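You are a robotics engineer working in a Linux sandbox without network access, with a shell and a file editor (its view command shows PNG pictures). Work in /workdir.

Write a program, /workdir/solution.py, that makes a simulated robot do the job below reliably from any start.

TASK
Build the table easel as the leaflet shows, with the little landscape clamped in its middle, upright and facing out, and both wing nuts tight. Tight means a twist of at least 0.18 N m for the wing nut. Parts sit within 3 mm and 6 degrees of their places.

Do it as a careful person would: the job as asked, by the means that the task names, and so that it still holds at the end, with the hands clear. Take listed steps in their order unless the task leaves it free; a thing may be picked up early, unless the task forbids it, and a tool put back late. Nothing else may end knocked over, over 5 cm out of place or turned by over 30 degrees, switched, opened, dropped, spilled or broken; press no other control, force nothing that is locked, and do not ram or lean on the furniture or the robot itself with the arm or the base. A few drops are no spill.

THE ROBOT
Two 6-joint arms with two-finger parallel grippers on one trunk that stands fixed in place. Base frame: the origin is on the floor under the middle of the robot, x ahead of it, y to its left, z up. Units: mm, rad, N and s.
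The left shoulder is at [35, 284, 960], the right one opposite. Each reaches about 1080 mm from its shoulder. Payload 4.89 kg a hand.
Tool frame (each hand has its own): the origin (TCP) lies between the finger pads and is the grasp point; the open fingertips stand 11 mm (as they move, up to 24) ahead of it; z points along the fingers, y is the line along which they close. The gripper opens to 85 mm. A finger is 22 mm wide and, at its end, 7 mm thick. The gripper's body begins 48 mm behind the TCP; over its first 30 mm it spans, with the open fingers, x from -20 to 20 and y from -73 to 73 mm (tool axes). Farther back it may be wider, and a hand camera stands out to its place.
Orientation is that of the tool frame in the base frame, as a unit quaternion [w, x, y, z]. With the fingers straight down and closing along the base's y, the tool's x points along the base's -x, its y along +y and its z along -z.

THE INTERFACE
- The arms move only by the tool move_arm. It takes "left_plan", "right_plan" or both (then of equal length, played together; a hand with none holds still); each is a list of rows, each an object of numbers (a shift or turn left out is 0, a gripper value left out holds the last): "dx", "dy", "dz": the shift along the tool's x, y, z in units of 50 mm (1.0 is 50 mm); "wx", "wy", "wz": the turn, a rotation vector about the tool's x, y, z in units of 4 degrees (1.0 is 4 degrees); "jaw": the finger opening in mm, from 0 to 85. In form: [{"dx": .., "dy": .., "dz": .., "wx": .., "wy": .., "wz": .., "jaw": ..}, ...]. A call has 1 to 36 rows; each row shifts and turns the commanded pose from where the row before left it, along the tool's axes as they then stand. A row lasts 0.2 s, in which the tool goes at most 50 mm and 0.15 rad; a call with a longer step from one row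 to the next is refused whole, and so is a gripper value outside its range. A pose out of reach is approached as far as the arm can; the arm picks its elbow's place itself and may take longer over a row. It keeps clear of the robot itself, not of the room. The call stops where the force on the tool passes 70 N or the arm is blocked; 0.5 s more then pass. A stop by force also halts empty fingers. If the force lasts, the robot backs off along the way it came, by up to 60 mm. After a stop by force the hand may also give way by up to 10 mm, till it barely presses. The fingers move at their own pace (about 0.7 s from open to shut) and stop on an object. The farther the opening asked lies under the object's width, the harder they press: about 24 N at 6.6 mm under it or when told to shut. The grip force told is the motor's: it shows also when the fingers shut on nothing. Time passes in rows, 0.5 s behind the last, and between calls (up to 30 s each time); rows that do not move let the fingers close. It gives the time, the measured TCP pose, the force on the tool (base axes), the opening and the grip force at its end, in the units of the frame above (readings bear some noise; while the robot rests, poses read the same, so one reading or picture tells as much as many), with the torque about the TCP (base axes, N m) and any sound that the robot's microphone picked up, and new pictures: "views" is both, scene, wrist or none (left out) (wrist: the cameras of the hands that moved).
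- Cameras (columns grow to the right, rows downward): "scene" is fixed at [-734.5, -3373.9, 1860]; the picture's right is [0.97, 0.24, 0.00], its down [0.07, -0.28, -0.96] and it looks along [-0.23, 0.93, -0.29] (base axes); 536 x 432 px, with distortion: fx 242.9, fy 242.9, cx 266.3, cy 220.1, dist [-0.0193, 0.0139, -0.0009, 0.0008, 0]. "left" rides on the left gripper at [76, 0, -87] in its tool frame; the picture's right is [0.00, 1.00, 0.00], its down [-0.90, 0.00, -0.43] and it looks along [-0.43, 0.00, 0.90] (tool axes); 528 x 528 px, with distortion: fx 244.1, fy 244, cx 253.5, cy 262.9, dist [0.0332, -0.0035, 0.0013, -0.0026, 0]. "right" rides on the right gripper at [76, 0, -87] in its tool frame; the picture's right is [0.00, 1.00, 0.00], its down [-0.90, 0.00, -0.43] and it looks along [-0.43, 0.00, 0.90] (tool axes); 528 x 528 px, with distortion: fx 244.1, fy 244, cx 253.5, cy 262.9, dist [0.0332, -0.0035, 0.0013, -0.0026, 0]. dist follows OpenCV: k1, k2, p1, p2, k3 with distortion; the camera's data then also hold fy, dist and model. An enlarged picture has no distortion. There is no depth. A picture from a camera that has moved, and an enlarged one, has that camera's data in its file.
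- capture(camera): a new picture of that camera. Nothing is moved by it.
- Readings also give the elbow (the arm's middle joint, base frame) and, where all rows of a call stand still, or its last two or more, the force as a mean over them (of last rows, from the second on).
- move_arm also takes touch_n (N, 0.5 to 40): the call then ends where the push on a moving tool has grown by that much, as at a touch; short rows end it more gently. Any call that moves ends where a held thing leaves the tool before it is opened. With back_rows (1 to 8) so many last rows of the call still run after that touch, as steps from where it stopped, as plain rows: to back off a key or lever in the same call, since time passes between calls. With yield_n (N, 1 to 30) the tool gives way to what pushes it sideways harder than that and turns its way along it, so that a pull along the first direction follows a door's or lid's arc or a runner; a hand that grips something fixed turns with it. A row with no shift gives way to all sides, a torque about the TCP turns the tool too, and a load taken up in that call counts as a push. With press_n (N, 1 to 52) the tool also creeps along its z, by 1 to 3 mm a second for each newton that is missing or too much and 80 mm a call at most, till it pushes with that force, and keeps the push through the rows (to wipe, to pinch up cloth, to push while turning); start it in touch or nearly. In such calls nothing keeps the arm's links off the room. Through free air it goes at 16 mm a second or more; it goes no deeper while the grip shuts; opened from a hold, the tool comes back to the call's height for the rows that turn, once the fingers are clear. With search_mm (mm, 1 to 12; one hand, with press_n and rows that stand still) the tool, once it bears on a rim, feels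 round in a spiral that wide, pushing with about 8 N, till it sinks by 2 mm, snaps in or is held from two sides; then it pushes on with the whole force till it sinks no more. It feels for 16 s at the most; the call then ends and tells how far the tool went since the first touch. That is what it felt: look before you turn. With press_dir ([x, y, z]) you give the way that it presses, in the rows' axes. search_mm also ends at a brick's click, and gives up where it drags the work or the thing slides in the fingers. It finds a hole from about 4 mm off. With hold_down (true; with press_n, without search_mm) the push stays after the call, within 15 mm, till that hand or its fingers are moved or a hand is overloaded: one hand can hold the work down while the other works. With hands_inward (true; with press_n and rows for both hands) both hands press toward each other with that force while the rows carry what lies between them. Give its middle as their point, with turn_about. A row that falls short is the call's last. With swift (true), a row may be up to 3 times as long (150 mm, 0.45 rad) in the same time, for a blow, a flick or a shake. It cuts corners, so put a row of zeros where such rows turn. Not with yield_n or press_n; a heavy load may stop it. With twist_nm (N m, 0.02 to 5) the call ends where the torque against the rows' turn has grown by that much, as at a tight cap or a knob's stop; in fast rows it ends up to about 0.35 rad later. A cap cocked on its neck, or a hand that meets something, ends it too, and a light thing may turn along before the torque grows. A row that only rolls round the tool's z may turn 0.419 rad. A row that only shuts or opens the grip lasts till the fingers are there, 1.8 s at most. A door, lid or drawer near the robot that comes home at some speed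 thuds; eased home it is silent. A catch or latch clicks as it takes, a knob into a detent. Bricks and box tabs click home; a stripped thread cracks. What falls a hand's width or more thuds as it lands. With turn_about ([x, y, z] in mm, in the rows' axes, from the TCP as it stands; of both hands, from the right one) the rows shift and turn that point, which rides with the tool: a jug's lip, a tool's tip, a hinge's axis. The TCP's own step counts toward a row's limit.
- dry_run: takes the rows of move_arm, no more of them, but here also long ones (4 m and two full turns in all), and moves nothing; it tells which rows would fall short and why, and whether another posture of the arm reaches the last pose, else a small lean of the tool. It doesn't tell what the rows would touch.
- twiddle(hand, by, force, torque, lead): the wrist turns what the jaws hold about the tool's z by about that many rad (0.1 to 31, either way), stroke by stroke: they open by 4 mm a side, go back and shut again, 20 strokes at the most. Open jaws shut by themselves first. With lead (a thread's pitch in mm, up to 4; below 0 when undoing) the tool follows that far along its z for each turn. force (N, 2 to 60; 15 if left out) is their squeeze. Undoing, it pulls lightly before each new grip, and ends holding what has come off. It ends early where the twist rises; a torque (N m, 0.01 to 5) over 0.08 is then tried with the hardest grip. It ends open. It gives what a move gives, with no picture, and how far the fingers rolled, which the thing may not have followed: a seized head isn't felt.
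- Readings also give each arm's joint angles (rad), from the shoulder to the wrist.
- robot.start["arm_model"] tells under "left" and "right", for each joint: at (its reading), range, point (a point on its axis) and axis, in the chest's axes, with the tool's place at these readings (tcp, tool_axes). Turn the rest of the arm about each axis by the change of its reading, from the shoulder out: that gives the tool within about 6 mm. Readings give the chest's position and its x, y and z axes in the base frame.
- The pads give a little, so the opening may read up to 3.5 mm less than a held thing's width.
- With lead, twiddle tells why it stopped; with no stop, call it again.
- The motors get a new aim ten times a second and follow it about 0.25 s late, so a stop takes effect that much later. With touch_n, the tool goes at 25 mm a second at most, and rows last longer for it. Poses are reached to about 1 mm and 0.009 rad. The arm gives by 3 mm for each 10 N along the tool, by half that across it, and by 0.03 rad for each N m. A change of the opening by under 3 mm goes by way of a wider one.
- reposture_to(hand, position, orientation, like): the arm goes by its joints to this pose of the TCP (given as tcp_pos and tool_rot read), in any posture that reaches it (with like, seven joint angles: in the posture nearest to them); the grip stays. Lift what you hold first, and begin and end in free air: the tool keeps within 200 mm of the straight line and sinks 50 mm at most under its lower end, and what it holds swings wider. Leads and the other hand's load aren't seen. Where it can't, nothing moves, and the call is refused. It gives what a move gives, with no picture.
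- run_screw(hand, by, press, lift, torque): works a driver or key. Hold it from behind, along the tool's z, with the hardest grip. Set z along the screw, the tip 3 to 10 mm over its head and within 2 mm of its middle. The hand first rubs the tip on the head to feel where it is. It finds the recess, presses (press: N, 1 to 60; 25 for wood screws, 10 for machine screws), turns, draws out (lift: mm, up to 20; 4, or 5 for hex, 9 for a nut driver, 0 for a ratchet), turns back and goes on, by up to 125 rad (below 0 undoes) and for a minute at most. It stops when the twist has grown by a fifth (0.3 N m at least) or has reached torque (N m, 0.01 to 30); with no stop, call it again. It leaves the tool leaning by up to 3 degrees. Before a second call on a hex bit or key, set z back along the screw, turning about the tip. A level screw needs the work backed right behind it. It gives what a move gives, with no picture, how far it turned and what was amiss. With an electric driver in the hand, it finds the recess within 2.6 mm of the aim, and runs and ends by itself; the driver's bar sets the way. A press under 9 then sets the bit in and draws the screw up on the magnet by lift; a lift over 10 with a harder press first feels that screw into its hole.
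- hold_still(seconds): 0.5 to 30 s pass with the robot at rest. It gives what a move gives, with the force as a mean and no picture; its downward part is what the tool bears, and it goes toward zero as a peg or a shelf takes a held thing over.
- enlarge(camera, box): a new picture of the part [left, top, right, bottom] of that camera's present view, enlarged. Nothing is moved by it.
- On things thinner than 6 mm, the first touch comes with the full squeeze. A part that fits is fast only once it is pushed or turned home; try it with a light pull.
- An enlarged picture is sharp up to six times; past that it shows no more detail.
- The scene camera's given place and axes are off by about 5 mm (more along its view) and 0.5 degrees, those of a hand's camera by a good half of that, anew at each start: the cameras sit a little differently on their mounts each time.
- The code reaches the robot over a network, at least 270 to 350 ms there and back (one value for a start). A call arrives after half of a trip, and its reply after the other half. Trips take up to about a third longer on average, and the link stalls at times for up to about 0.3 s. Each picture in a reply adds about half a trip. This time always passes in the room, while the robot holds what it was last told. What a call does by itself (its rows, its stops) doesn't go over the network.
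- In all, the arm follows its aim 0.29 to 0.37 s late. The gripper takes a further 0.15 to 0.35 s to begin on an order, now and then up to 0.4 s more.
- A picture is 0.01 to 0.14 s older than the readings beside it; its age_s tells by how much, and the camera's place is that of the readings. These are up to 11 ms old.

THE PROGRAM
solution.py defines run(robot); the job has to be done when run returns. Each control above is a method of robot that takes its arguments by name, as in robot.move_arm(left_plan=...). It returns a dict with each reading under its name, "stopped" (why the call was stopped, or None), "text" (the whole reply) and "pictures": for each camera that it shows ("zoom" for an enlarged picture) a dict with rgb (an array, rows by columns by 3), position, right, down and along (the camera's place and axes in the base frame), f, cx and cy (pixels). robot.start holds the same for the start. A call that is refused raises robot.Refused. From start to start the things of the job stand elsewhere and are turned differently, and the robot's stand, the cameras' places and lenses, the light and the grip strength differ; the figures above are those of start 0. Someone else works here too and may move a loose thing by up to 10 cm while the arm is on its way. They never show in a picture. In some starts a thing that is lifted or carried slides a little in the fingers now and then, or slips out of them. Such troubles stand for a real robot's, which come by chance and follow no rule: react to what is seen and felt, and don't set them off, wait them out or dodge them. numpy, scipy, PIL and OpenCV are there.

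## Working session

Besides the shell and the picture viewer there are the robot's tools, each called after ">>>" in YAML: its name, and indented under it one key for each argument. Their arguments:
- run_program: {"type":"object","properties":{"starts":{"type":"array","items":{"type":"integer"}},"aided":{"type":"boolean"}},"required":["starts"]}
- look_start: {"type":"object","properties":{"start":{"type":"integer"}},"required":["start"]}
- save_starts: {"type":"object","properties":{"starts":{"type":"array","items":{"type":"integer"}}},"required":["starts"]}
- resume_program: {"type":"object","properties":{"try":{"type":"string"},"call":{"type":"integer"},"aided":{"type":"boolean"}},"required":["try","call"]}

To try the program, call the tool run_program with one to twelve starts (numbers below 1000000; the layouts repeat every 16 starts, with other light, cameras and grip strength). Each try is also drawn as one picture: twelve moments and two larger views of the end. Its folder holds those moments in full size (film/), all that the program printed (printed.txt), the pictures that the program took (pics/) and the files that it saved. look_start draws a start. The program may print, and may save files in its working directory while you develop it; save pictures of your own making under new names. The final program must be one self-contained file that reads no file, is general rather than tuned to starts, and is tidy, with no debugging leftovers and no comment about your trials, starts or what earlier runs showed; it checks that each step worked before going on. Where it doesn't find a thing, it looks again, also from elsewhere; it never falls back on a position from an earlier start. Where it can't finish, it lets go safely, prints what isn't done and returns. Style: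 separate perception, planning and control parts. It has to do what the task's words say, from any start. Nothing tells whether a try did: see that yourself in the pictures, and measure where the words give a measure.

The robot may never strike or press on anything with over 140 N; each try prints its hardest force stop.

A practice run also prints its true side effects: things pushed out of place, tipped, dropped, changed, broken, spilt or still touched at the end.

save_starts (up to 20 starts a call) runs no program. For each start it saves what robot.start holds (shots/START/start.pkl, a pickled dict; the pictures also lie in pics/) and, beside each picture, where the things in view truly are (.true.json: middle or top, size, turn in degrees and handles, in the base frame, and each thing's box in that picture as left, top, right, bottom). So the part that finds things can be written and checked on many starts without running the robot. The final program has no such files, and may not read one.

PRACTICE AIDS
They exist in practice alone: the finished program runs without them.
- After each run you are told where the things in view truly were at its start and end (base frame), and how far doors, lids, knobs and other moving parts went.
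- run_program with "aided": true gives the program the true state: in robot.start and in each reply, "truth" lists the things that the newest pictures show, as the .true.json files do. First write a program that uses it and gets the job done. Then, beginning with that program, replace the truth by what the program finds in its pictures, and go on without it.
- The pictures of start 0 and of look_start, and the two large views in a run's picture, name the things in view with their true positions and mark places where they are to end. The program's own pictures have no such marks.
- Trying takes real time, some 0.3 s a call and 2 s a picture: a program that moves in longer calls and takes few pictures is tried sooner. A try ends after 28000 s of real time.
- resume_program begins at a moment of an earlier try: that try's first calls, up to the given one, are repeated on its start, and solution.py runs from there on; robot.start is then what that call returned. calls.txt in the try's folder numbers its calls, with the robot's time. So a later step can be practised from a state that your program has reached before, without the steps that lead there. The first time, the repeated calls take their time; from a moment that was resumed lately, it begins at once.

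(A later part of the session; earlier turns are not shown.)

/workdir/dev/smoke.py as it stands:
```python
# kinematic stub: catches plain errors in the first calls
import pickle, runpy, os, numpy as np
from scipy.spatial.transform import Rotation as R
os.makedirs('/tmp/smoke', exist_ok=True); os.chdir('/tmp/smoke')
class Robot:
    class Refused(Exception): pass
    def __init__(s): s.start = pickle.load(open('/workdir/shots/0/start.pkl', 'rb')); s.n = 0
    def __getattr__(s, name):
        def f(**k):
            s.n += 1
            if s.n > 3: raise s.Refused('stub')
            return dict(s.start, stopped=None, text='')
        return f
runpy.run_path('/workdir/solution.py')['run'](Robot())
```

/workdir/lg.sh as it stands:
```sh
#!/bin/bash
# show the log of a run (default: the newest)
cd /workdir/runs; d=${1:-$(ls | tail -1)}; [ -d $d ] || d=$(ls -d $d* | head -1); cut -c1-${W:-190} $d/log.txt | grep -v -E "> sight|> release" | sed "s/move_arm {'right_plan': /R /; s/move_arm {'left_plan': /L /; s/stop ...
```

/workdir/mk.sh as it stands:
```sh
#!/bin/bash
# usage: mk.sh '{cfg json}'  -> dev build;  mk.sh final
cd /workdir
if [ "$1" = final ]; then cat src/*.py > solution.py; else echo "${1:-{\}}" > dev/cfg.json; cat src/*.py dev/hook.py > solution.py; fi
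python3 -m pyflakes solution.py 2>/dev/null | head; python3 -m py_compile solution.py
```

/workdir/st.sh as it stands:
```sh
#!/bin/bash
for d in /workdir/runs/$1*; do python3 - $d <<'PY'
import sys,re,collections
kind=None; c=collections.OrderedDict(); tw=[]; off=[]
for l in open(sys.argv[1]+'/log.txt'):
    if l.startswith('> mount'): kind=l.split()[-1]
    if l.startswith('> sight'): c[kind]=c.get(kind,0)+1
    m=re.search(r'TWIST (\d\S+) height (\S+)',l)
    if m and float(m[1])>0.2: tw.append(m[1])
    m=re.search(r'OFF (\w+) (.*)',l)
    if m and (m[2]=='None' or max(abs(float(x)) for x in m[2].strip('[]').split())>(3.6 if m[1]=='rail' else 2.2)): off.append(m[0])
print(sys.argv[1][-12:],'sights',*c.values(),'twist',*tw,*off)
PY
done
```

```bash
cd /workdir && cat src/h_looking.py && wc -l src/*.py
```

```text
# ======================================================================================
# Control, part 2: taking the cameras to where they can find and follow things.
# ======================================================================================

# How far each part may sit off in its seat: shifts (mm) and turns (degrees) along its axes.
PLAY = {"upright": ((0.25, 0.25, 0.3), (0.5, 0.6, 0.7)), "ledge": ((0.6, 0.6, 0.4), (0.5, 0.3, 0.4)),
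        "canvas": ((2.0, 0.7, 0.4), (1.0, 0.3, 0.5)), "clamp": ((0.6, 0.6, 0.4), (0.5, 0.3, 0.4)),
        "rail": ((1.0, 1.0, 0.4), (0.4, 0.3, 0.8)), "nut": ((0.5, 0.5, 1.0), (1.0, 1.0, 4.0))}
SAG = 0.3    # degrees by which the weight on the ledge draws the uprights forward in their mortises


class Looker:
    """Keeps the scene true to the table."""

    def __init__(self, rig):
        self.rig, self.scene = rig, rig.scene
        self.random = np.random.default_rng(0)
        self.vouched = None    # a thing that shows poorly from close by, but that a search found in its place

    def visit(self, planner, options, take):
        """Go to each (tool pose, joint angles) option, the nearest next, and take pictures there."""
        options, views = list(options), []
        while options:
            pose, _ = options.pop(int(np.argmin([planner.travel(joints) for _, joints in options])))
            try:
                self.rig.go(planner, pose)
            except NoWay as trouble:
                print(trouble)
                continue
            views.append(take())
        return views

    def ring(self, planner, centre):
        """Wide views outward from over a point of the table, four ways."""
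        options = []
        for bearing in range(0, 360, 90):
            for radius in (300, 220, 140):
                target = centre + apply(turn("z", bearing), (radius, 0, 0))
                poses = planner.view_poses(target, (470,), (20,), (bearing + 180, bearing + 160, bearing + 200))
                if poses:
                    options.append(poses[0])
                    break
        return self.visit(planner, options, planner.hand.picture)

    def measure_table(self, planner):
        """Two views side by side, and the level on which they agree."""
        hand, target = planner.hand, self.rig.centre - 280 * UP
        options = planner.view_poses(target, (470, 520), (20,))
        if not options:
            raise Trouble("there is no place to see the table from")
        pose, _ = min(options, key=lambda option: planner.travel(option[1]))
        inward = unit((planner.arm.foot - pose[:3, 3]) * (1, 1, 0))
        views = []
        for spot in (pose, shift(*(110 * np.cross(UP, inward) + 15 * inward)) @ pose):
            self.rig.go(planner, spot, 85.0)
            views.append(hand.picture())
        return views, table_height(views, target)

    def find_base(self, views, centre):
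        """The base, and with it the table's true height, which may lie a little off the centre's."""
        scene, base, best = self.scene, self.scene.base, (0.0, None)
        for offset in (-6, -20, 8, -34):
            scene.table = centre[2] + offset
            for _, pose in scene.candidates(base, views, centre, 400)[:2]:
                pose = fit_pose(base.shape, pose, views, sliding(base.shape, pose, 3, 1, 6))
                best = max(best, (scene.likeness(base, pose, views), pose), key=first)
            if best[0] > 0.6:
                break
        if best[0] < 0.35:
            raise Trouble("the base is not to be seen")
        base.pose = best[1]
        scene.table = base.pose[2, 3]

    def look_around_base(self, planner):
        """Wide and close views of the base from five places, as unlike as the arm can reach."""
        hand, base = planner.hand, self.scene.base
        options = planner.view_poses(base.middle, (400, 480, 560), (10, 35, 52))

        def novelty(option):
            pose = option[0]
            unlike = min(gap_between(pose, other)[1] + 1.5 * lean(inv(pose) @ other) for other, _ in chosen)
            return unlike - 0.05 * np.linalg.norm(pose[:3, 3] - base.middle)

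        chosen = sorted(options, key=lambda option: planner.travel(option[1]))[:1]
        while len(chosen) < min(5, len(options)):
            chosen.append(max(options, key=novelty))
        views = self.visit(planner, chosen, lambda: (hand.picture(), hand.close_up(base.corners, 20)))
        if len(views) < 2:
            raise Trouble(f"the {hand.side} hand cannot see the base")
        return zip(*views)

    def calibrate(self, planner):
        """Look at the base from several sides and correct the camera's mount. Returns the wide views."""
        scene, base, mount = self.scene, self.scene.base, planner.hand.mount
        for _ in range(3):
            wide, close = self.look_around_base(planner)
            blockers = scene.blockers(base)
            pose = fit_pose(base.shape, base.pose, wide, sliding(base.shape, base.pose, 10, 2, 12), blockers)
            pose = calibrate(mount, base.shape, pose, close, sliding(base.shape, pose, 5, 2, 5), blockers)
            if agreement(base.shape, pose, close, blockers) > 0.6:
                scene.move_easel(pose)
                mount.table_colour = table_colour(wide, pose[:3, 3], pose[2, 3])
                planner.hand.calibrated = True
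                return list(wide)
            mount.correction = np.eye(4)
            self.find_easel(wide)
        raise Trouble(f"the {planner.hand.side} hand's views of the base do not agree")

    def survey(self):
        """Find the table and all things on it."""
        scene, planner = self.scene, self.rig.surveyor()
        views, level = self.measure_table(planner)
        centre = np.r_[self.rig.centre[:2], level]
        scene.headroom = level + SHAPES["leaflet"].high[2] + 10
        views += self.ring(planner, centre)
        self.find_base(views, centre)
        views += self.calibrate(planner)
        scene.table = scene.base.pose[2, 3]
        lost = scene.find([thing for thing in scene.things if thing is not scene.holder], views, centre, 560)
        if lost:
            views += self.look_over(planner, scene.base.middle, 3) + self.ring(planner, scene.base.middle)
            lost = scene.find(lost, views, scene.base.middle, 560)
        for thing in scene.leaflet, scene.canvas:
            if thing.pose is None:
                raise Trouble(f"the {thing.kind} is not to be seen")
        scene.map_clutter(views)
        scene.mark_ground()
        for thing in lost:
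            if self.examine(planner, thing, views, scene.base.middle, 560):
                scene.map_clutter(views)
                scene.mark_ground()

    def check_loose(self, planner, thing):
        """Fit a thing on the table anew from close by, or else search for it. Returns whether it was in its place."""
        scene, views = self.scene, [planner.hand.close_up(thing.corners)]
        freedom = sliding(thing.shape, thing.pose, 3.0, 8.0 if thing.kind == "nut" else 2.0, 0.5)
        pose = fit_pose(thing.shape, thing.pose, views, freedom, scene.blockers(thing))
        vouched, self.vouched = self.vouched, None
        moved = np.linalg.norm(apply(pose, thing.shape.corners) - thing.corners, axis=1).mean()
        if scene.likeness(thing, pose, views) > (0.36 if moved < 6 else scene.LIKE):
            scene.put(thing, pose)
        elif thing is not vouched:
            middle = thing.middle
            self.relocate(planner, thing, middle)
            self.vouched = thing if np.linalg.norm(thing.middle - middle) < 5 else None
            return False
        return True

    def look_over(self, planner, centre, count, take=None):
        """Views of a point of the table, wide unless told otherwise, from a few places that lie apart."""
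        options = planner.view_poses(centre, (340, 430, 520), (10, 30, 45))
        chosen = sorted(options, key=lambda option: planner.travel(option[1]))[:1]

        def novelty(option):
            eye = (option[0] @ planner.hand.mount.camera)[:3, 3]
            apart = min(np.linalg.norm(eye - (other @ planner.hand.mount.camera)[:3, 3]) for other, _ in chosen)
            return min(apart, 220) - 0.4 * np.linalg.norm(eye - centre) - 30 * planner.travel(option[1])

        while len(chosen) < min(count, len(options)):
            chosen.append(max(options, key=novelty))
        return self.visit(planner, chosen, take or planner.hand.picture)

    def sweep(self, planner):
        """Wide views all over the table, from other sides each time."""
        points = self.random.permutation(self.scene.patch_points())
        options = [planner.view_poses(point, (430, 520), (10, 25)) for point in points[spread_out(points, 8)]]
        chosen = [some[self.random.integers(len(some))] for some in options if some]
        return self.visit(planner, chosen, planner.hand.picture)

    def relocate(self, planner, thing, near):
        """Find a thing that is not where it was: near that point first, then all over the table."""
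        scene, centre = self.scene, np.r_[near[:2], self.scene.table]
        thing.pose = None
        views = self.look_over(planner, centre, 2)
        if self.is_seated(thing, views) or self.examine(planner, thing, views, centre, 240):
            return
        views += self.sweep(planner)
        if not self.is_seated(thing, views) and not self.examine(planner, thing, views, scene.base.middle, 560):
            raise Trouble(f"the {thing.kind} is lost")

    def examine(self, planner, thing, views, centre, radius):
        """Go through the places where the views may show a lost thing, from close by if in doubt.

        Returns whether the thing was found.
        """
        scene = self.scene
        for likeness, pose in scene.suspects(thing, views, centre, radius)[:3]:
            if likeness > 0.3 and (likeness < 0.76 or flips_from(thing.kind, pose)):
                corners = apply(pose, thing.shape.corners)
                middle, size = corners.mean(axis=0), np.ptp(corners, axis=0).max()
                close = self.look_over(planner, middle, 2, functools.partial(planner.hand.close_up, corners, 25.0))
                found = scene.suspects(thing, close, middle, 25 + size * 0.6) if close else []
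                likeness, pose = found[0] if found else (0.0, None)
            if likeness > scene.LIKE:
                scene.put(thing, pose)
                if thing is scene.canvas:
                    self.check_facing(planner)
                return True
        return False

    def check_facing(self, planner):
        """See which way round the canvas is, from before it if the arm gets there. If wrong, it is not mounted."""
        canvas = self.scene.canvas
        options = planner.view_poses(canvas.middle, (300, 380, 460), (35, 50))

        def effort(option):
            eye = (option[0] @ planner.hand.mount.camera)[:3, 3]
            frontal = unit(canvas.middle - eye) @ canvas.pose[:3, 1]
            return abs(frontal) < 0.45, frontal < 0, planner.travel(option[1])

        for _ in range(2):
            if not self.scene.turn_canvas(self.visit(planner, sorted(options, key=effort)[:1], planner.hand.picture)):
                break

    def is_seated(self, thing, views):
        """Whether a lost part has dropped into its seat; if so, that is noted."""
        scene = self.scene
        for seat in scene.open_seats(thing.kind) if thing.kind != "nut" else ():
            pose = fit_pose(thing.shape, scene.base.pose @ seat, views, freedom_in(np.eye(4), (1.5,) * 3, (1,) * 3),
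                            scene.blockers())
            if scene.likeness(thing, pose, views) > scene.LIKE:
                thing.pose, thing.seat = pose, seat
                return True
        return False

    def find_easel(self, views):
        """Find the base, which is not where it was."""
        scene, parts = self.scene, self.scene.easel()
        poses = [part.pose for part in parts]
        for part in parts:
            part.pose = None
        found = scene.candidates(scene.base, views, poses[0][:3, 3], 240)
        for part, pose in zip(parts, poses):
            part.pose = pose
        if not found or found[0][0] < 0.4:
            raise Trouble("the base is lost")
        both_ways = [found[0][1] @ turn("z", yaw) for yaw in (0, 180)]
        scene.move_easel(max(both_ways, key=lambda pose: pose[:3, 0] @ poses[0][:3, 0]))

    def relocate_easel(self):
        """See where the easel stands, with a hand whose view no part blocks."""
        planner = next(planner for planner in self.rig.planners if not planner.hand.load)
        views = self.look_over(planner, self.scene.base.middle, 3)
        if self.fit_easel(planner.hand, views, ()) < 0.55:
            self.find_easel(views)

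    def fit_load(self, hand, views):
        """Fit the held part anew, from farther off if it has slid. Returns how well it agrees with the views."""
        shape, guess, blockers = hand.load.shape, views[-1].tool @ hand.held, self.scene.blockers()
        turns = {"ledge": (1.0, 1.5, 0.3), "nut": (0.5, 1.5, 4.0)}.get(hand.load.kind, (0.1, 1.5, 0.1))
        best, score, strained = guess, -1.0, False
        for loose in (1.0, 3.0, 7.0):
            freedom = freedom_in(inv(hand.held), (1.5 * loose, 0.7, 1.2 * loose), np.multiply(turns, (1, loose, 1)))
            pose = fit_pose(shape, guess, views, freedom, blockers)
            share = agreement(shape, pose, views, blockers)
            if share > score + (-0.03 if strained else 0.06 + loose / 70):
                best, score = pose, share
            strained = gap_between(guess, best)[0] > 2 * loose
            if score > 0.8 and not strained:
                break
        hand.hold = hand.hold._replace(pose=inv(best) @ views[-1].tool)
        return score

    def fit_easel(self, hand, views, kinds):
        """Fit the base anew, and then the mounted parts of these kinds. Returns how well the easel agrees."""
        scene, base = self.scene, self.scene.base
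        load = [(hand.load.shape, hand.tool @ hand.held)] if hand.load else []
        blockers = scene.blockers(base) + load
        pose, score = base.pose, -1.0
        for loose in (1.0, 4.0):
            freedom = sliding(base.shape, base.pose, loose, loose / 2, 0.3)
            fitted = fit_pose(base.shape, base.pose, views, freedom, blockers)
            share = agreement(base.shape, fitted, views, blockers, credit=3.0)
            if share > score + 0.08:
                pose, score = fitted, share
            if score > 0.85:
                break
        scene.move_easel(pose)
        outlines = visible_edges(base.shape, pose, views, blockers)
        for part in scene.easel():
            if part.kind in kinds:
                blockers = scene.blockers(part) + load
                self.fit_seated(part, views, blockers)
                outlines += visible_edges(part.shape, part.pose, views, blockers)
        return share_found(outlines, credit=3.0)

    def fit_seated(self, part, views, blockers, looser=()):
        """Fit a mounted part anew, from where it was and from its seat, but not under that. Returns its agreement."""
        seat = self.scene.base.pose @ turn("x", 0.0 if self.scene.open_seats("ledge") else SAG) @ part.seat
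        guesses = [seat] if part.kind == "upright" else [part.pose, seat]
        (shifts, turns), score = PLAY[part.kind], -1.0
        for guess, loose in [(guess, 1.0) for guess in guesses] + [(guesses[0], loose) for loose in looser]:
            freedom = freedom_in(np.eye(4), np.multiply(shifts, (min(loose, 4.0), 1, loose)), turns)
            pose = fit_pose(part.shape, guess, views, freedom, blockers)
            share = agreement(part.shape, pose, views, blockers)
            if share > score + 0.1 and pose[2, 3] > seat[2, 3] - 3.0:
                part.pose, score = pose, share
        return score

    def fit_stud(self, hand, seat, views):
        """A nut's seat, moved from the middle of the rail's hole to where the stud stands in it."""
        freedom = freedom_in(np.eye(4), (1.0, 1.0, 0.2), ())
        pose = fit_pose(SHAPES["stud"], seat, views, freedom, [(hand.load.shape, hand.tool @ hand.held)])
        return raised(pose, seat[2, 3] - pose[2, 3])

    def fit_mounted(self, hand, part):
        """Fit a part that was just mounted. Returns its shift from its seat, or None if it is not to be seen there."""
        views, scene = [hand.picture()], self.scene
        self.fit_easel(hand, views, ())
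        score = self.fit_seated(part, views, scene.blockers(part), (3.0, 9.0))
        return (inv(scene.base.pose) @ part.pose - part.seat)[:3, 3] if score > 0.3 else None
   184 src/a_geometry.py
   214 src/b_kit.py
   262 src/c_vision.py
   222 src/d_detect.py
   317 src/d_scene.py
   301 src/e_planning.py
   442 src/f_grips.py
   210 src/g_control.py
   313 src/h_looking.py
   106 src/i_nuts.py
   308 src/j_job.py
  2879 total
```

```bash
cd /workdir && for f in $(grep -l "the nut slipped\|the nut turned" runs/0[3-6]*/log.txt); do grep -B3 "the nut slipped\|the nut turned" $f | grep "#" | tail -1 | sed "s/  */ /g" | cut -c1-170 | sed "s|^|$(basename $(dirname $f)) |"; done; ./mk.sh '{}' && python3 dev/smoke.py | tail -2
```

```text
040_start109  #225 t688 move_arm {'right_plan': 15} tcp [ 597.7 -158.5 785.4] F [ 0.4 -0.3 -0.2] T [ 7. 7. -2.] gap 0.0 stopped in row 13 (right hand): the held thing left the tool; t
045_start1005  #262 t713 move_arm {'right_plan': 11} tcp [552.4 129.2 911.8] F [-0.1 -0.5 0.9] T [ 1. -4. 0.] gap 0.0 stopped in row 8 (right hand): the held thing left the tool; the c
050_start208  #281 t739 move_arm {'right_plan': 36} tcp [ 585.5 155.3 1050.3] F [-0.3 0.4 0.4] T [-3. -3. -1.] gap 0.1 stopped in row 28 (right hand): the held thing left the tool; th
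050_start212  #247 t671 move_arm {'left_plan': 36} tcp [604.3 241. 913.8] F [ 0. -0.3 0. ] T [-3. -4. 2.] gap 0.0 stopped in row 11 (left hand): the held thing left the tool; the comm
051_start220  #247 t674 move_arm {'right_plan': 36} tcp [473.7 125.6 837.4] F [0.2 0.3 0.4] T [ 2. -2. -1.] gap 0.1 stopped in row 36 (right hand): the held thing left the tool; the c
051_start221  #244 t694 move_arm {'right_plan': 36} tcp [516.2 116.7 879.4] F [-0.1 -0.5 0.5] T [ 1. -9. 2.] gap 0.0 stopped in row 36 (right hand): the held thing left the tool; the 
051_start223  #300 t813 move_arm {'right_plan': 32} tcp [ 455.4 -692.2 982.6] F [-0.1 0.9 -0.3] T [3. 3. 1.] gap 0.1 stopped in row 9 (right hand): the held thing left the tool; the c
051_start224  #178 t467 move_arm {'right_plan': 12} tcp [ 743.6 -259.7 787.8] F [-1.1 -0.4 -0.1] T [ 2. 4. -1.] gap 0.2 
051_start228  #248 t669 move_arm {'left_plan': 33} tcp [ 657.4 -115.5 863.9] F [-0.1 0. -0.8] T [ 5. -7. 1.] gap 0.4 stopped in row 10 (left hand): the held thing left the tool; the c
051_start230  #240 t639 move_arm {'right_plan': 27} tcp [ 607.2 102.1 1054.4] F [-0.2 -0.2 -0.5] T [-1. -1. 0.] gap 0.0 stopped in row 18 (right hand): the held thing left the tool; t
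053_start234  #283 t772 move_arm {'right_plan': 36} tcp [ 763.4 -227.1 884.8] F [ 0.2 -0.5 -0.4] T [0. 6. 3.] gap 0.0 stopped in row 11 (right hand): the held thing left the tool; the
058_start240  #233 t619 move_arm {'right_plan': 36} tcp [ 525.5 203.4 1019.4] F [-0.4 0.4 1. ] T [ 0. -1. 1.] gap 0.1 stopped in row 11 (right hand): the held thing left the tool; the
Not done: 2 x upright not mounted; 1 x ledge not mounted; 1 x canvas not mounted; 1 x clamp not mounted; 1 x rail not mounted; 2 x nut not mounted
calls 3 cpu 1 real 0
```

>>> run_program:
  starts: [300,301,302,303,304,305,306,307,308,309,310,311]
  aided: true

```text
start 300: the program ran to its end; ended at 904 s after 352 calls; force stops 0; side effects: none; picture: runs/068_start300/film.png
truly, at the start (base frame, mm): easel base middle [687.0, 57.0, 741.0], turned -41.0 degrees; easel upright middle [544.0, 123.0, 727.0], turned -44.0 degrees; easel upright middle [553.0, 218.0, 727.0], turned -46.0 degrees; dark easel ledge middle [589.0, -88.0, 735.0], turned -40.0 degrees; little landscape middle [955.0, -35.0, 791.0], turned -48.0 degrees; pale easel clamp middle [867.0, -150.0, 732.0], turned -48.0 degrees; head rail middle [762.0, -221.0, 727.0], turned -42.0 degrees; wing nut middle [734.0, -307.0, 729.0], turned -133.0 degrees; wing nut middle [845.0, -39.0, 729.0], turned -38.0 degrees; brass thumb nut middle [829.0, -349.0, 735.0], turned -45.0 degrees; leaflet middle [914.0, 223.0, 853.0], turned -47.0 degrees; brass thumb nut middle [866.0, -387.0, 735.0], turned -45.0 degrees; fittings board middle [885.0, -406.0, 728.0], turned -45.0 degrees; fibre washer middle [903.0, -424.0, 739.0], turned -45.0 degrees; orange oil study middle [965.0, -348.0, 776.0], turned -45.0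 degrees; green oil study middle [990.0, -322.0, 776.0], turned -45.0 degrees
truly, at the end (base frame, mm): easel base middle [684.0, 55.0, 741.0], turned -42.0 degrees; easel upright middle [643.0, 92.0, 859.0], turned 138.0 degrees; easel upright middle [725.0, 18.0, 859.0], turned 138.0 degrees; dark easel ledge middle [679.0, 49.0, 797.0], turned -42.0 degrees; little landscape middle [671.0, 40.0, 863.0], turned -42.0 degrees; pale easel clamp middle [677.0, 47.0, 933.0], turned -42.0 degrees; head rail middle [684.0, 54.0, 978.0], turned 138.0 degrees; wing nut middle [725.0, 18.0, 994.0], turned -75.0 degrees; wing nut middle [643.0, 91.0, 994.0], turned 104.0 degrees
the ledge slipped out of the fingers
The easel is built.
calls 352 cpu 60 real 666

start 301: the program ran to its end; ended at 835 s after 317 calls; force stops 0; side effects: none; picture: runs/068_start301/film.png
truly, at the start (base frame, mm): easel base middle [706.0, 46.0, 741.0], turned 32.0 degrees; easel upright middle [560.0, 125.0, 727.0], turned -43.0 degrees; easel upright middle [445.0, 139.0, 727.0], turned -46.0 degrees; dark easel ledge middle [582.0, -123.0, 735.0], turned -41.0 degrees; little landscape middle [942.0, -65.0, 791.0], turned -33.0 degrees; pale easel clamp middle [825.0, -162.0, 732.0], turned -46.0 degrees; head rail middle [745.0, -244.0, 727.0], turned -49.0 degrees; wing nut middle [704.0, -284.0, 729.0], turned -158.0 degrees; wing nut middle [751.0, -368.0, 729.0], turned -27.0 degrees; brass thumb nut middle [829.0, -349.0, 735.0], turned -45.0 degrees; leaflet middle [875.0, 244.0, 853.0], turned -40.0 degrees; brass thumb nut middle [866.0, -386.0, 735.0], turned -45.0 degrees; fibre washer middle [903.0, -423.0, 739.0], turned -45.0 degrees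; fittings board middle [885.0, -406.0, 728.0], turned -45.0 degrees; fibre washer middle [939.0, -459.0, 739.0], turned -45.0 degrees; orange oil study middle [965.0, -348.0, 776.0], turned -45.0 degrees
truly, at the end (base frame, mm): easel base middle [704.0, 46.0, 741.0], turned 31.0 degrees; easel upright middle [657.0, 18.0, 859.0], turned 31.0 degrees; easel upright middle [751.0, 74.0, 859.0], turned 31.0 degrees; dark easel ledge middle [700.0, 53.0, 797.0], turned -149.0 degrees; little landscape middle [693.0, 63.0, 863.0], turned -149.0 degrees; pale easel clamp middle [698.0, 55.0, 933.0], turned -149.0 degrees; head rail middle [703.0, 46.0, 978.0], turned 31.0 degrees; wing nut middle [750.0, 74.0, 994.0], turned -22.0 degrees; wing nut middle [656.0, 19.0, 994.0], turned -54.0 degrees
The easel is built.
calls 317 cpu 57 real 612

start 302: the program ran to its end; ended at 980 s after 384 calls; force stops 0; side effects: none; picture: runs/068_start302/film.png
truly, at the start (base frame, mm): easel base middle [425.0, -508.0, 741.0], turned 104.0 degrees; easel upright middle [370.0, -347.0, 727.0], turned -90.0 degrees; easel upright middle [315.0, -295.0, 727.0], turned -91.0 degrees; dark easel ledge middle [262.0, -606.0, 735.0], turned -90.0 degrees; little landscape middle [484.0, -735.0, 791.0], turned -90.0 degrees; pale easel clamp middle [365.0, -787.0, 732.0], turned -116.0 degrees; head rail middle [548.0, -734.0, 727.0], turned 98.0 degrees; wing nut middle [188.0, -663.0, 729.0], turned 102.0 degrees; wing nut middle [182.0, -767.0, 729.0], turned -65.0 degrees; orange oil study middle [336.0, -978.0, 776.0], turned -90.0 degrees; brass thumb nut middle [239.0, -936.0, 735.0], turned -90.0 degrees; brass thumb nut middle [239.0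, -883.0, 735.0], turned -90.0 degrees; fibre washer middle [239.0, -988.0, 739.0], turned -90.0 degrees; green oil study middle [372.0, -978.0, 776.0], turned -90.0 degrees; fittings board middle [239.0, -963.0, 728.0], turned -90.0 degrees; fibre washer middle [239.0, -1038.0, 739.0], turned -90.0 degrees
truly, at the end (base frame, mm): easel base middle [421.0, -512.0, 741.0], turned 104.0 degrees; easel upright middle [434.0, -565.0, 859.0], turned 104.0 degrees; easel upright middle [409.0, -458.0, 859.0], turned 104.0 degrees; dark easel ledge middle [413.0, -513.0, 797.0], turned -77.0 degrees; little landscape middle [402.0, -517.0, 863.0], turned -77.0 degrees; pale easel clamp middle [411.0, -514.0, 933.0], turned -77.0 degrees; head rail middle [420.0, -511.0, 978.0], turned -77.0 degrees; wing nut middle [434.0, -564.0, 994.0], turned -99.0 degrees; wing nut middle [409.0, -459.0, 994.0], turned -160.0 degrees
the clamp slipped out of the fingers
the nut slipped out of the fingers
the nut slipped out of the fingers
The easel is built.
calls 384 cpu 80 real 687

start 303: the program ran to its end; ended at 873 s after 330 calls; force stops 0; side effects: none; picture: runs/068_start303/film.png
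truly, at the start (base frame, mm): easel base middle [476.0, -500.0, 741.0], turned -90.0 degrees; easel upright middle [415.0, -352.0, 727.0], turned -88.0 degrees; easel upright middle [402.0, -277.0, 727.0], turned -87.0 degrees; dark easel ledge middle [284.0, -529.0, 735.0], turned -69.0 degrees; little landscape middle [568.0, -762.0, 791.0], turned -81.0 degrees; pale easel clamp middle [457.0, -715.0, 732.0], turned -116.0 degrees; head rail middle [237.0, -752.0, 727.0], turned 79.0 degrees; wing nut middle [335.0, -742.0, 729.0], turned -59.0 degrees; wing nut middle [426.0, -839.0, 729.0], turned -103.0 degrees; brass thumb nut middle [289.0, -936.0, 735.0], turned -90.0 degrees; brass thumb nut middle [289.0, -883.0, 735.0], turned -90.0 degrees; fibre washer middle [289.0, -988.0, 739.0], turned -90.0 degrees; fittings board middle [289.0, -963.0, 728.0], turned -90.0 degrees; orange oil study middle [386.0, -978.0, 776.0], turned -90.0 degrees; fibre washer middle [289.0, -1038.0, 739.0], turned -90.0 degrees; green oil study middle [422.0, -978.0, 776.0], turned -90.0 degrees
truly, at the end (base frame, mm): easel base middle [475.0, -500.0, 741.0], turned -90.0 degrees; easel upright middle [475.0, -555.0, 859.0], turned 90.0 degrees; easel upright middle [476.0, -446.0, 859.0], turned 90.0 degrees; dark easel ledge middle [467.0, -500.0, 797.0], turned -90.0 degrees; little landscape middle [455.0, -499.0, 863.0], turned -90.0 degrees; pale easel clamp middle [465.0, -500.0, 933.0], turned -90.0 degrees; head rail middle [475.0, -500.0, 978.0], turned -90.0 degrees; wing nut middle [475.0, -446.0, 994.0], turned 90.0 degrees; wing nut middle [475.0, -554.0, 994.0], turned -22.0 degrees
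The easel is built.
calls 330 cpu 52 real 638

start 304: the program ran to its end; ended at 834 s after 324 calls; force stops 0; side effects: none; picture: runs/068_start304/film.png
truly, at the start (base frame, mm): easel base middle [694.0, 40.0, 741.0], turned -40.0 degrees; easel upright middle [537.0, 113.0, 727.0], turned -49.0 degrees; easel upright middle [448.0, 138.0, 727.0], turned -44.0 degrees; dark easel ledge middle [562.0, -71.0, 735.0], turned -30.0 degrees; little landscape middle [897.0, -71.0, 791.0], turned -56.0 degrees; pale easel clamp middle [802.0, -156.0, 732.0], turned -43.0 degrees; head rail middle [703.0, -225.0, 727.0], turned -51.0 degrees; wing nut middle [898.0, -263.0, 729.0], turned 57.0 degrees; wing nut middle [902.0, -197.0, 729.0], turned 46.0 degrees; leaflet middle [886.0, 231.0, 853.0], turned -47.0 degrees; brass thumb nut middle [829.0, -349.0, 735.0], turned -45.0 degrees; brass thumb nut middle [866.0, -386.0, 735.0], turned -45.0 degrees; fittings board middle [885.0, -406.0, 728.0], turned -45.0 degrees; fibre washer middle [903.0, -423.0, 739.0], turned -45.0 degrees; orange oil study middle [965.0, -348.0, 776.0], turned -45.0 degrees
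truly, at the end (base frame, mm): easel base middle [693.0, 41.0, 741.0], turned -40.0 degrees; easel upright middle [735.0, 5.0, 859.0], turned -40.0 degrees; easel upright middle [651.0, 75.0, 859.0], turned -40.0 degrees; dark easel ledge middle [688.0, 34.0, 797.0], turned -40.0 degrees; little landscape middle [680.0, 25.0, 863.0], turned -40.0 degrees; pale easel clamp middle [686.0, 32.0, 933.0], turned -40.0 degrees; head rail middle [692.0, 40.0, 978.0], turned 141.0 degrees; wing nut middle [734.0, 5.0, 994.0], turned -35.0 degrees; wing nut middle [651.0, 75.0, 994.0], turned 141.0 degrees
The easel is built.
calls 324 cpu 52 real 621

start 305: the program ran to its end; ended at 787 s after 303 calls; force stops 0; side effects: none; picture: runs/068_start305/film.png
truly, at the start (base frame, mm): easel base middle [667.0, 28.0, 741.0], turned -50.0 degrees; easel upright middle [522.0, 99.0, 727.0], turned -44.0 degrees; easel upright middle [504.0, 182.0, 727.0], turned -41.0 degrees; dark easel ledge middle [562.0, -115.0, 735.0], turned -48.0 degrees; little landscape middle [864.0, -86.0, 791.0], turned -42.0 degrees; pale easel clamp middle [847.0, -192.0, 732.0], turned -47.0 degrees; head rail middle [748.0, -216.0, 727.0], turned -44.0 degrees; wing nut middle [827.0, 74.0, 729.0], turned 33.0 degrees; wing nut middle [694.0, -272.0, 729.0], turned 174.0 degrees; brass thumb nut middle [829.0, -349.0, 735.0], turned -45.0 degrees; brass thumb nut middle [866.0, -387.0, 735.0], turned -45.0 degrees; fittings board middle [885.0, -406.0, 728.0], turned -45.0 degrees; fibre washer middle [903.0, -424.0, 739.0], turned -45.0 degrees; leaflet middle [896.0, 240.0, 853.0], turned -39.0 degrees; fibre washer middle [938.0, -459.0, 739.0], turned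 -45.0 degrees; orange oil study middle [965.0, -348.0, 776.0], turned -45.0 degrees
truly, at the end (base frame, mm): easel base middle [665.0, 28.0, 741.0], turned -50.0 degrees; easel upright middle [630.0, 70.0, 859.0], turned -50.0 degrees; easel upright middle [700.0, -14.0, 859.0], turned -50.0 degrees; dark easel ledge middle [659.0, 23.0, 797.0], turned -50.0 degrees; little landscape middle [650.0, 15.0, 863.0], turned -50.0 degrees; pale easel clamp middle [657.0, 21.0, 933.0], turned -50.0 degrees; head rail middle [665.0, 28.0, 978.0], turned 130.0 degrees; wing nut middle [700.0, -13.0, 994.0], turned -72.0 degrees; wing nut middle [630.0, 70.0, 994.0], turned -19.0 degrees
The easel is built.
calls 303 cpu 51 real 567

start 306: the program ran to its end; ended at 911 s after 358 calls; force stops 0; side effects: none; picture: runs/068_start306/film.png
truly, at the start (base frame, mm): easel base middle [497.0, -467.0, 741.0], turned -89.0 degrees; easel upright middle [374.0, -327.0, 727.0], turned -89.0 degrees; easel upright middle [409.0, -229.0, 727.0], turned -85.0 degrees; dark easel ledge middle [338.0, -489.0, 735.0], turned -96.0 degrees; little landscape middle [541.0, -680.0, 791.0], turned -86.0 degrees; pale easel clamp middle [424.0, -675.0, 732.0], turned -90.0 degrees; head rail middle [304.0, -670.0, 727.0], turned 158.0 degrees; wing nut middle [294.0, -754.0, 729.0], turned 170.0 degrees; wing nut middle [471.0, -790.0, 729.0], turned -48.0 degrees; canvas holder middle [541.0, -680.0, 730.0], turned -86.0 degrees; leaflet middle [730.0, -429.0, 853.0], turned -98.0 degrees; brass thumb nut middle [289.0, -833.0, 735.0], turned -90.0 degrees
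truly, at the end (base frame, mm): easel base middle [496.0, -467.0, 741.0], turned -88.0 degrees; easel upright middle [498.0, -522.0, 859.0], turned 92.0 degrees; easel upright middle [493.0, -412.0, 859.0], turned -88.0 degrees; dark easel ledge middle [487.0, -468.0, 797.0], turned -88.0 degrees; little landscape middle [475.0, -467.0, 863.0], turned -88.0 degrees; pale easel clamp middle [485.0, -467.0, 933.0], turned -88.0 degrees; head rail middle [496.0, -467.0, 978.0], turned -88.0 degrees; wing nut middle [493.0, -413.0, 994.0], turned -86.0 degrees; wing nut middle [497.0, -521.0, 994.0], turned 83.0 degrees
the rail slipped out of the fingers
the rail slipped out of the fingers
the nut slipped out of the fingers
The easel is built.
calls 358 cpu 60 real 645

start 307: the program ran to its end; ended at 844 s after 328 calls; force stops 0; side effects: none; picture: runs/068_start307/film.png
truly, at the start (base frame, mm): easel base middle [541.0, -512.0, 741.0], turned 94.0 degrees; easel upright middle [406.0, -341.0, 727.0], turned -90.0 degrees; easel upright middle [364.0, -264.0, 727.0], turned -87.0 degrees; dark easel ledge middle [341.0, -492.0, 735.0], turned -100.0 degrees; little landscape middle [547.0, -777.0, 791.0], turned -72.0 degrees; pale easel clamp middle [437.0, -741.0, 732.0], turned -93.0 degrees; head rail middle [311.0, -695.0, 727.0], turned 86.0 degrees; wing nut middle [248.0, -798.0, 729.0], turned 80.0 degrees; wing nut middle [371.0, -705.0, 729.0], turned 122.0 degrees; brass thumb nut middle [289.0, -936.0, 735.0], turned -90.0 degrees; brass thumb nut middle [289.0, -883.0, 735.0], turned -90.0 degrees; fibre washer middle [289.0, -988.0, 739.0], turned -90.0 degrees; orange oil study middle [386.0, -978.0, 776.0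], turned -90.0 degrees; fittings board middle [289.0, -963.0, 728.0], turned -90.0 degrees; fibre washer middle [289.0, -1038.0, 739.0], turned -90.0 degrees; green oil study middle [422.0, -978.0, 776.0], turned -90.0 degrees
truly, at the end (base frame, mm): easel base middle [544.0, -513.0, 741.0], turned 95.0 degrees; easel upright middle [549.0, -567.0, 859.0], turned 95.0 degrees; easel upright middle [538.0, -458.0, 859.0], turned -85.0 degrees; dark easel ledge middle [535.0, -514.0, 797.0], turned -85.0 degrees; little landscape middle [524.0, -515.0, 863.0], turned -85.0 degrees; pale easel clamp middle [533.0, -514.0, 933.0], turned -85.0 degrees; head rail middle [543.0, -513.0, 978.0], turned -85.0 degrees; wing nut middle [548.0, -567.0, 994.0], turned -83.0 degrees; wing nut middle [538.0, -459.0, 994.0], turned -85.0 degrees
The easel is built.
calls 328 cpu 53 real 603

start 308: the program ran to its end; ended at 978 s after 412 calls; force stops 0; side effects: none; picture: runs/068_start308/film.png
truly, at the start (base frame, mm): easel base middle [745.0, 93.0, 741.0], turned -142.0 degrees; easel upright middle [511.0, 83.0, 727.0], turned -46.0 degrees; easel upright middle [499.0, 175.0, 727.0], turned -43.0 degrees; dark easel ledge middle [643.0, -38.0, 735.0], turned -44.0 degrees; little landscape middle [899.0, -91.0, 791.0], turned -32.0 degrees; pale easel clamp middle [845.0, -157.0, 732.0], turned -51.0 degrees; head rail middle [761.0, -217.0, 727.0], turned -47.0 degrees; wing nut middle [912.0, -10.0, 729.0], turned 118.0 degrees; wing nut middle [685.0, -292.0, 729.0], turned 22.0 degrees; brass thumb nut middle [829.0, -349.0, 735.0], turned -45.0 degrees; brass thumb nut middle [866.0, -387.0, 735.0], turned -45.0 degrees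; fittings board middle [885.0, -406.0, 728.0], turned -45.0 degrees; fibre washer middle [903.0, -424.0, 739.0], turned -45.0 degrees; orange oil study middle [965.0, -348.0, 776.0], turned -45.0 degrees; green oil study middle [990.0, -322.0, 776.0], turned -45.0 degrees; fibre washer middle [938.0, -459.0, 739.0], turned -45.0 degrees
truly, at the end (base frame, mm): easel base middle [741.0, 97.0, 741.0], turned -143.0 degrees; easel upright middle [697.0, 65.0, 859.0], turned -143.0 degrees; easel upright middle [784.0, 130.0, 859.0], turned -143.0 degrees; dark easel ledge middle [736.0, 104.0, 797.0], turned -143.0 degrees; little landscape middle [731.0, 115.0, 863.0], turned -143.0 degrees; pale easel clamp middle [734.0, 106.0, 933.0], turned -143.0 degrees; head rail middle [740.0, 99.0, 978.0], turned 37.0 degrees; wing nut middle [784.0, 131.0, 994.0], turned 18.0 degrees; wing nut middle [697.0, 66.0, 994.0], turned 156.0 degrees
The easel is built.
calls 412 cpu 57 real 696

start 309: the program ran to its end; ended at 887 s after 341 calls; force stops 0; side effects: none; picture: runs/068_start309/film.png
truly, at the start (base frame, mm): easel base middle [696.0, 44.0, 741.0], turned -41.0 degrees; easel upright middle [503.0, 71.0, 727.0], turned -42.0 degrees; easel upright middle [509.0, 207.0, 727.0], turned -40.0 degrees; dark easel ledge middle [573.0, -97.0, 735.0], turned -56.0 degrees; little landscape middle [920.0, -102.0, 791.0], turned -56.0 degrees; pale easel clamp middle [813.0, -146.0, 732.0], turned -50.0 degrees; head rail middle [765.0, -248.0, 727.0], turned -59.0 degrees; wing nut middle [885.0, -262.0, 729.0], turned -13.0 degrees; wing nut middle [751.0, -329.0, 729.0], turned -16.0 degrees; brass thumb nut middle [829.0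, -349.0, 735.0], turned -45.0 degrees; brass thumb nut middle [866.0, -387.0, 735.0], turned -45.0 degrees; fibre washer middle [903.0, -424.0, 739.0], turned -45.0 degrees; fittings board middle [885.0, -406.0, 728.0], turned -45.0 degrees; orange oil study middle [965.0, -348.0, 776.0], turned -45.0 degrees; leaflet middle [912.0, 263.0, 853.0], turned -47.0 degrees; green oil study middle [990.0, -322.0, 776.0], turned -45.0 degrees
truly, at the end (base frame, mm): easel base middle [697.0, 45.0, 741.0], turned -41.0 degrees; easel upright middle [655.0, 81.0, 859.0], turned -41.0 degrees; easel upright middle [738.0, 9.0, 859.0], turned 139.0 degrees; dark easel ledge middle [691.0, 38.0, 797.0], turned -41.0 degrees; little landscape middle [683.0, 30.0, 863.0], turned -41.0 degrees; pale easel clamp middle [690.0, 37.0, 933.0], turned -41.0 degrees; head rail middle [696.0, 44.0, 978.0], turned 140.0 degrees; wing nut middle [655.0, 80.0, 994.0], turned -68.0 degrees; wing nut middle [738.0, 9.0, 994.0], turned 138.0 degrees
The easel is built.
calls 341 cpu 50 real 630

start 310: the program ran to its end; ended at 847 s after 329 calls; force stops 0; side effects: none; picture: runs/068_start310/film.png
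truly, at the start (base frame, mm): easel base middle [700.0, 43.0, 741.0], turned -49.0 degrees; easel upright middle [522.0, 101.0, 727.0], turned -47.0 degrees; easel upright middle [511.0, 196.0, 727.0], turned -50.0 degrees; dark easel ledge middle [570.0, -55.0, 735.0], turned -52.0 degrees; little landscape middle [909.0, -76.0, 791.0], turned -26.0 degrees; pale easel clamp middle [791.0, -173.0, 732.0], turned -44.0 degrees; head rail middle [719.0, -233.0, 727.0], turned 144.0 degrees; wing nut middle [563.0, -169.0, 729.0], turned 2.0 degrees; wing nut middle [867.0, -304.0, 729.0], turned -24.0 degrees; leaflet middle [905.0, 209.0, 853.0], turned -57.0 degrees; brass thumb nut middle [829.0, -349.0, 735.0], turned -45.0 degrees; brass thumb nut middle [866.0, -387.0, 735.0], turned -45.0 degrees; fittings board middle [885.0, -406.0, 728.0], turned -45.0 degrees; fibre washer middle [903.0, -424.0, 739.0], turned -45.0 degrees; orange oil study middle [965.0, -348.0, 776.0], turned -45.0 degrees; fibre washer middle [938.0, -459.0, 739.0], turned -45.0 degrees
truly, at the end (base frame, mm): easel base middle [700.0, 41.0, 741.0], turned -48.0 degrees; easel upright middle [663.0, 82.0, 859.0], turned -48.0 degrees; easel upright middle [736.0, 0.0, 859.0], turned -48.0 degrees; dark easel ledge middle [694.0, 35.0, 797.0], turned -48.0 degrees; little landscape middle [685.0, 28.0, 863.0], turned -48.0 degrees; pale easel clamp middle [692.0, 34.0, 933.0], turned -48.0 degrees; head rail middle [700.0, 41.0, 978.0], turned -47.0 degrees; wing nut middle [736.0, 0.0, 994.0], turned 139.0 degrees
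the upright slipped out of the fingers
The easel is built.
calls 329 cpu 54 real 618

start 311: the program ran to its end; ended at 723 s after 282 calls; force stops 0; side effects: none; picture: runs/068_start311/film.png
truly, at the start (base frame, mm): easel base middle [684.0, 38.0, 741.0], turned -51.0 degrees; easel upright middle [552.0, 127.0, 727.0], turned -45.0 degrees; easel upright middle [523.0, 215.0, 727.0], turned -51.0 degrees; dark easel ledge middle [469.0, -66.0, 735.0], turned -45.0 degrees; little landscape middle [910.0, -63.0, 791.0], turned -44.0 degrees; pale easel clamp middle [857.0, -172.0, 732.0], turned -61.0 degrees; head rail middle [695.0, -171.0, 727.0], turned -141.0 degrees; wing nut middle [555.0, -13.0, 729.0], turned -41.0 degrees; wing nut middle [775.0, -228.0, 729.0], turned -28.0 degrees; brass thumb nut middle [829.0, -349.0, 735.0], turned -45.0 degrees; brass thumb nut middle [866.0, -386.0, 735.0], turned -45.0 degrees; fittings board middle [885.0, -406.0, 728.0], turned -45.0 degrees; orange oil study middle [965.0, -348.0, 776.0], turned -45.0 degrees; fibre washer middle [903.0, -423.0, 739.0], turned -45.0 degrees; green oil study middle [990.0, -322.0, 776.0], turned -45.0 degrees
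truly, at the end (base frame, mm): easel base middle [682.0, 36.0, 741.0], turned -50.0 degrees; easel upright middle [647.0, 78.0, 859.0], turned -50.0 degrees; easel upright middle [717.0, -5.0, 859.0], turned -50.0 degrees; dark easel ledge middle [675.0, 31.0, 797.0], turned -50.0 degrees; little landscape middle [667.0, 23.0, 863.0], turned -50.0 degrees; pale easel clamp middle [673.0, 30.0, 933.0], turned -50.0 degrees; head rail middle [682.0, 36.0, 978.0], turned 131.0 degrees; wing nut middle [716.0, -5.0, 994.0], turned -49.0 degrees; wing nut middle [647.0, 78.0, 994.0], turned -41.0 degrees
The easel is built.
calls 282 cpu 46 real 555
```

```bash
cd /workdir && cp -r src src_068 && ./st.sh 068; grep -h ROLLOFF runs/068*/log.txt | awk '{print ($2<0?-$2:$2)}' | sort -n | tail -8 | tr '\n' ' '
```

```text
068_start300 sights 2 1 1 1 1 2 twist 0.35 0.36
068_start301 sights 2 1 1 1 1 2 twist 0.38 0.36
068_start302 sights 2 1 1 1 1 2 twist 0.29 0.36
068_start303 sights 2 1 1 1 1 2 twist 0.35 0.39
068_start304 sights 3 1 1 1 1 2 twist 0.33 0.36
068_start305 sights 2 1 1 1 1 2 twist 0.30 0.35
068_start306 sights 2 1 1 1 1 2 twist 0.35 0.33
068_start307 sights 2 1 1 1 1 2 twist 0.36 0.35
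068_start308 sights 2 1 1 1 3 3 twist 0.37 0.38
068_start309 sights 2 1 1 1 1 2 twist 0.36 0.34
068_start310 sights 2 1 1 1 1 2 twist 0.38 0.35
068_start311 sights 2 1 1 1 1 2 twist 0.40 0.36
```

```bash
cd /workdir && ./lg.sh 068_start308 > /tmp/l308.txt; grep -n "^> mount\|^> insert\|^> fasten\|STATE\|OFF\|TWIST 0" /tmp/l308.txt | cut -c1-120
```

```text
31:STATE 29
32:> mount upright
44:> insert
63: OFF upright [-0. 0.1 0.1]
67:STATE 47
68:> mount upright
92:> insert
111: OFF upright [-0. 0. 0.1]
115:STATE 81
116:> mount ledge
128:> insert
157: OFF ledge [-0.4 0.2 0. ]
160:STATE 102
161:> mount canvas
195:> insert
216: OFF canvas [-0.4 -0.4 0.1]
221:STATE 137
222:> mount clamp
234:> insert
258: OFF clamp [0. -1.4 -0. ]
261:STATE 154
262:> mount rail
274:> insert
326: OFF rail [-0.2 -1.9 -0.1]
329:STATE 185
330:> mount nut
342:> insert
421:> fasten
472: TWIST 0.37 height 0.2
475:STATE 312
476:> mount nut
520:> insert
537:> fasten
596: TWIST 0.38 height 0.0
605:STATE 412
```

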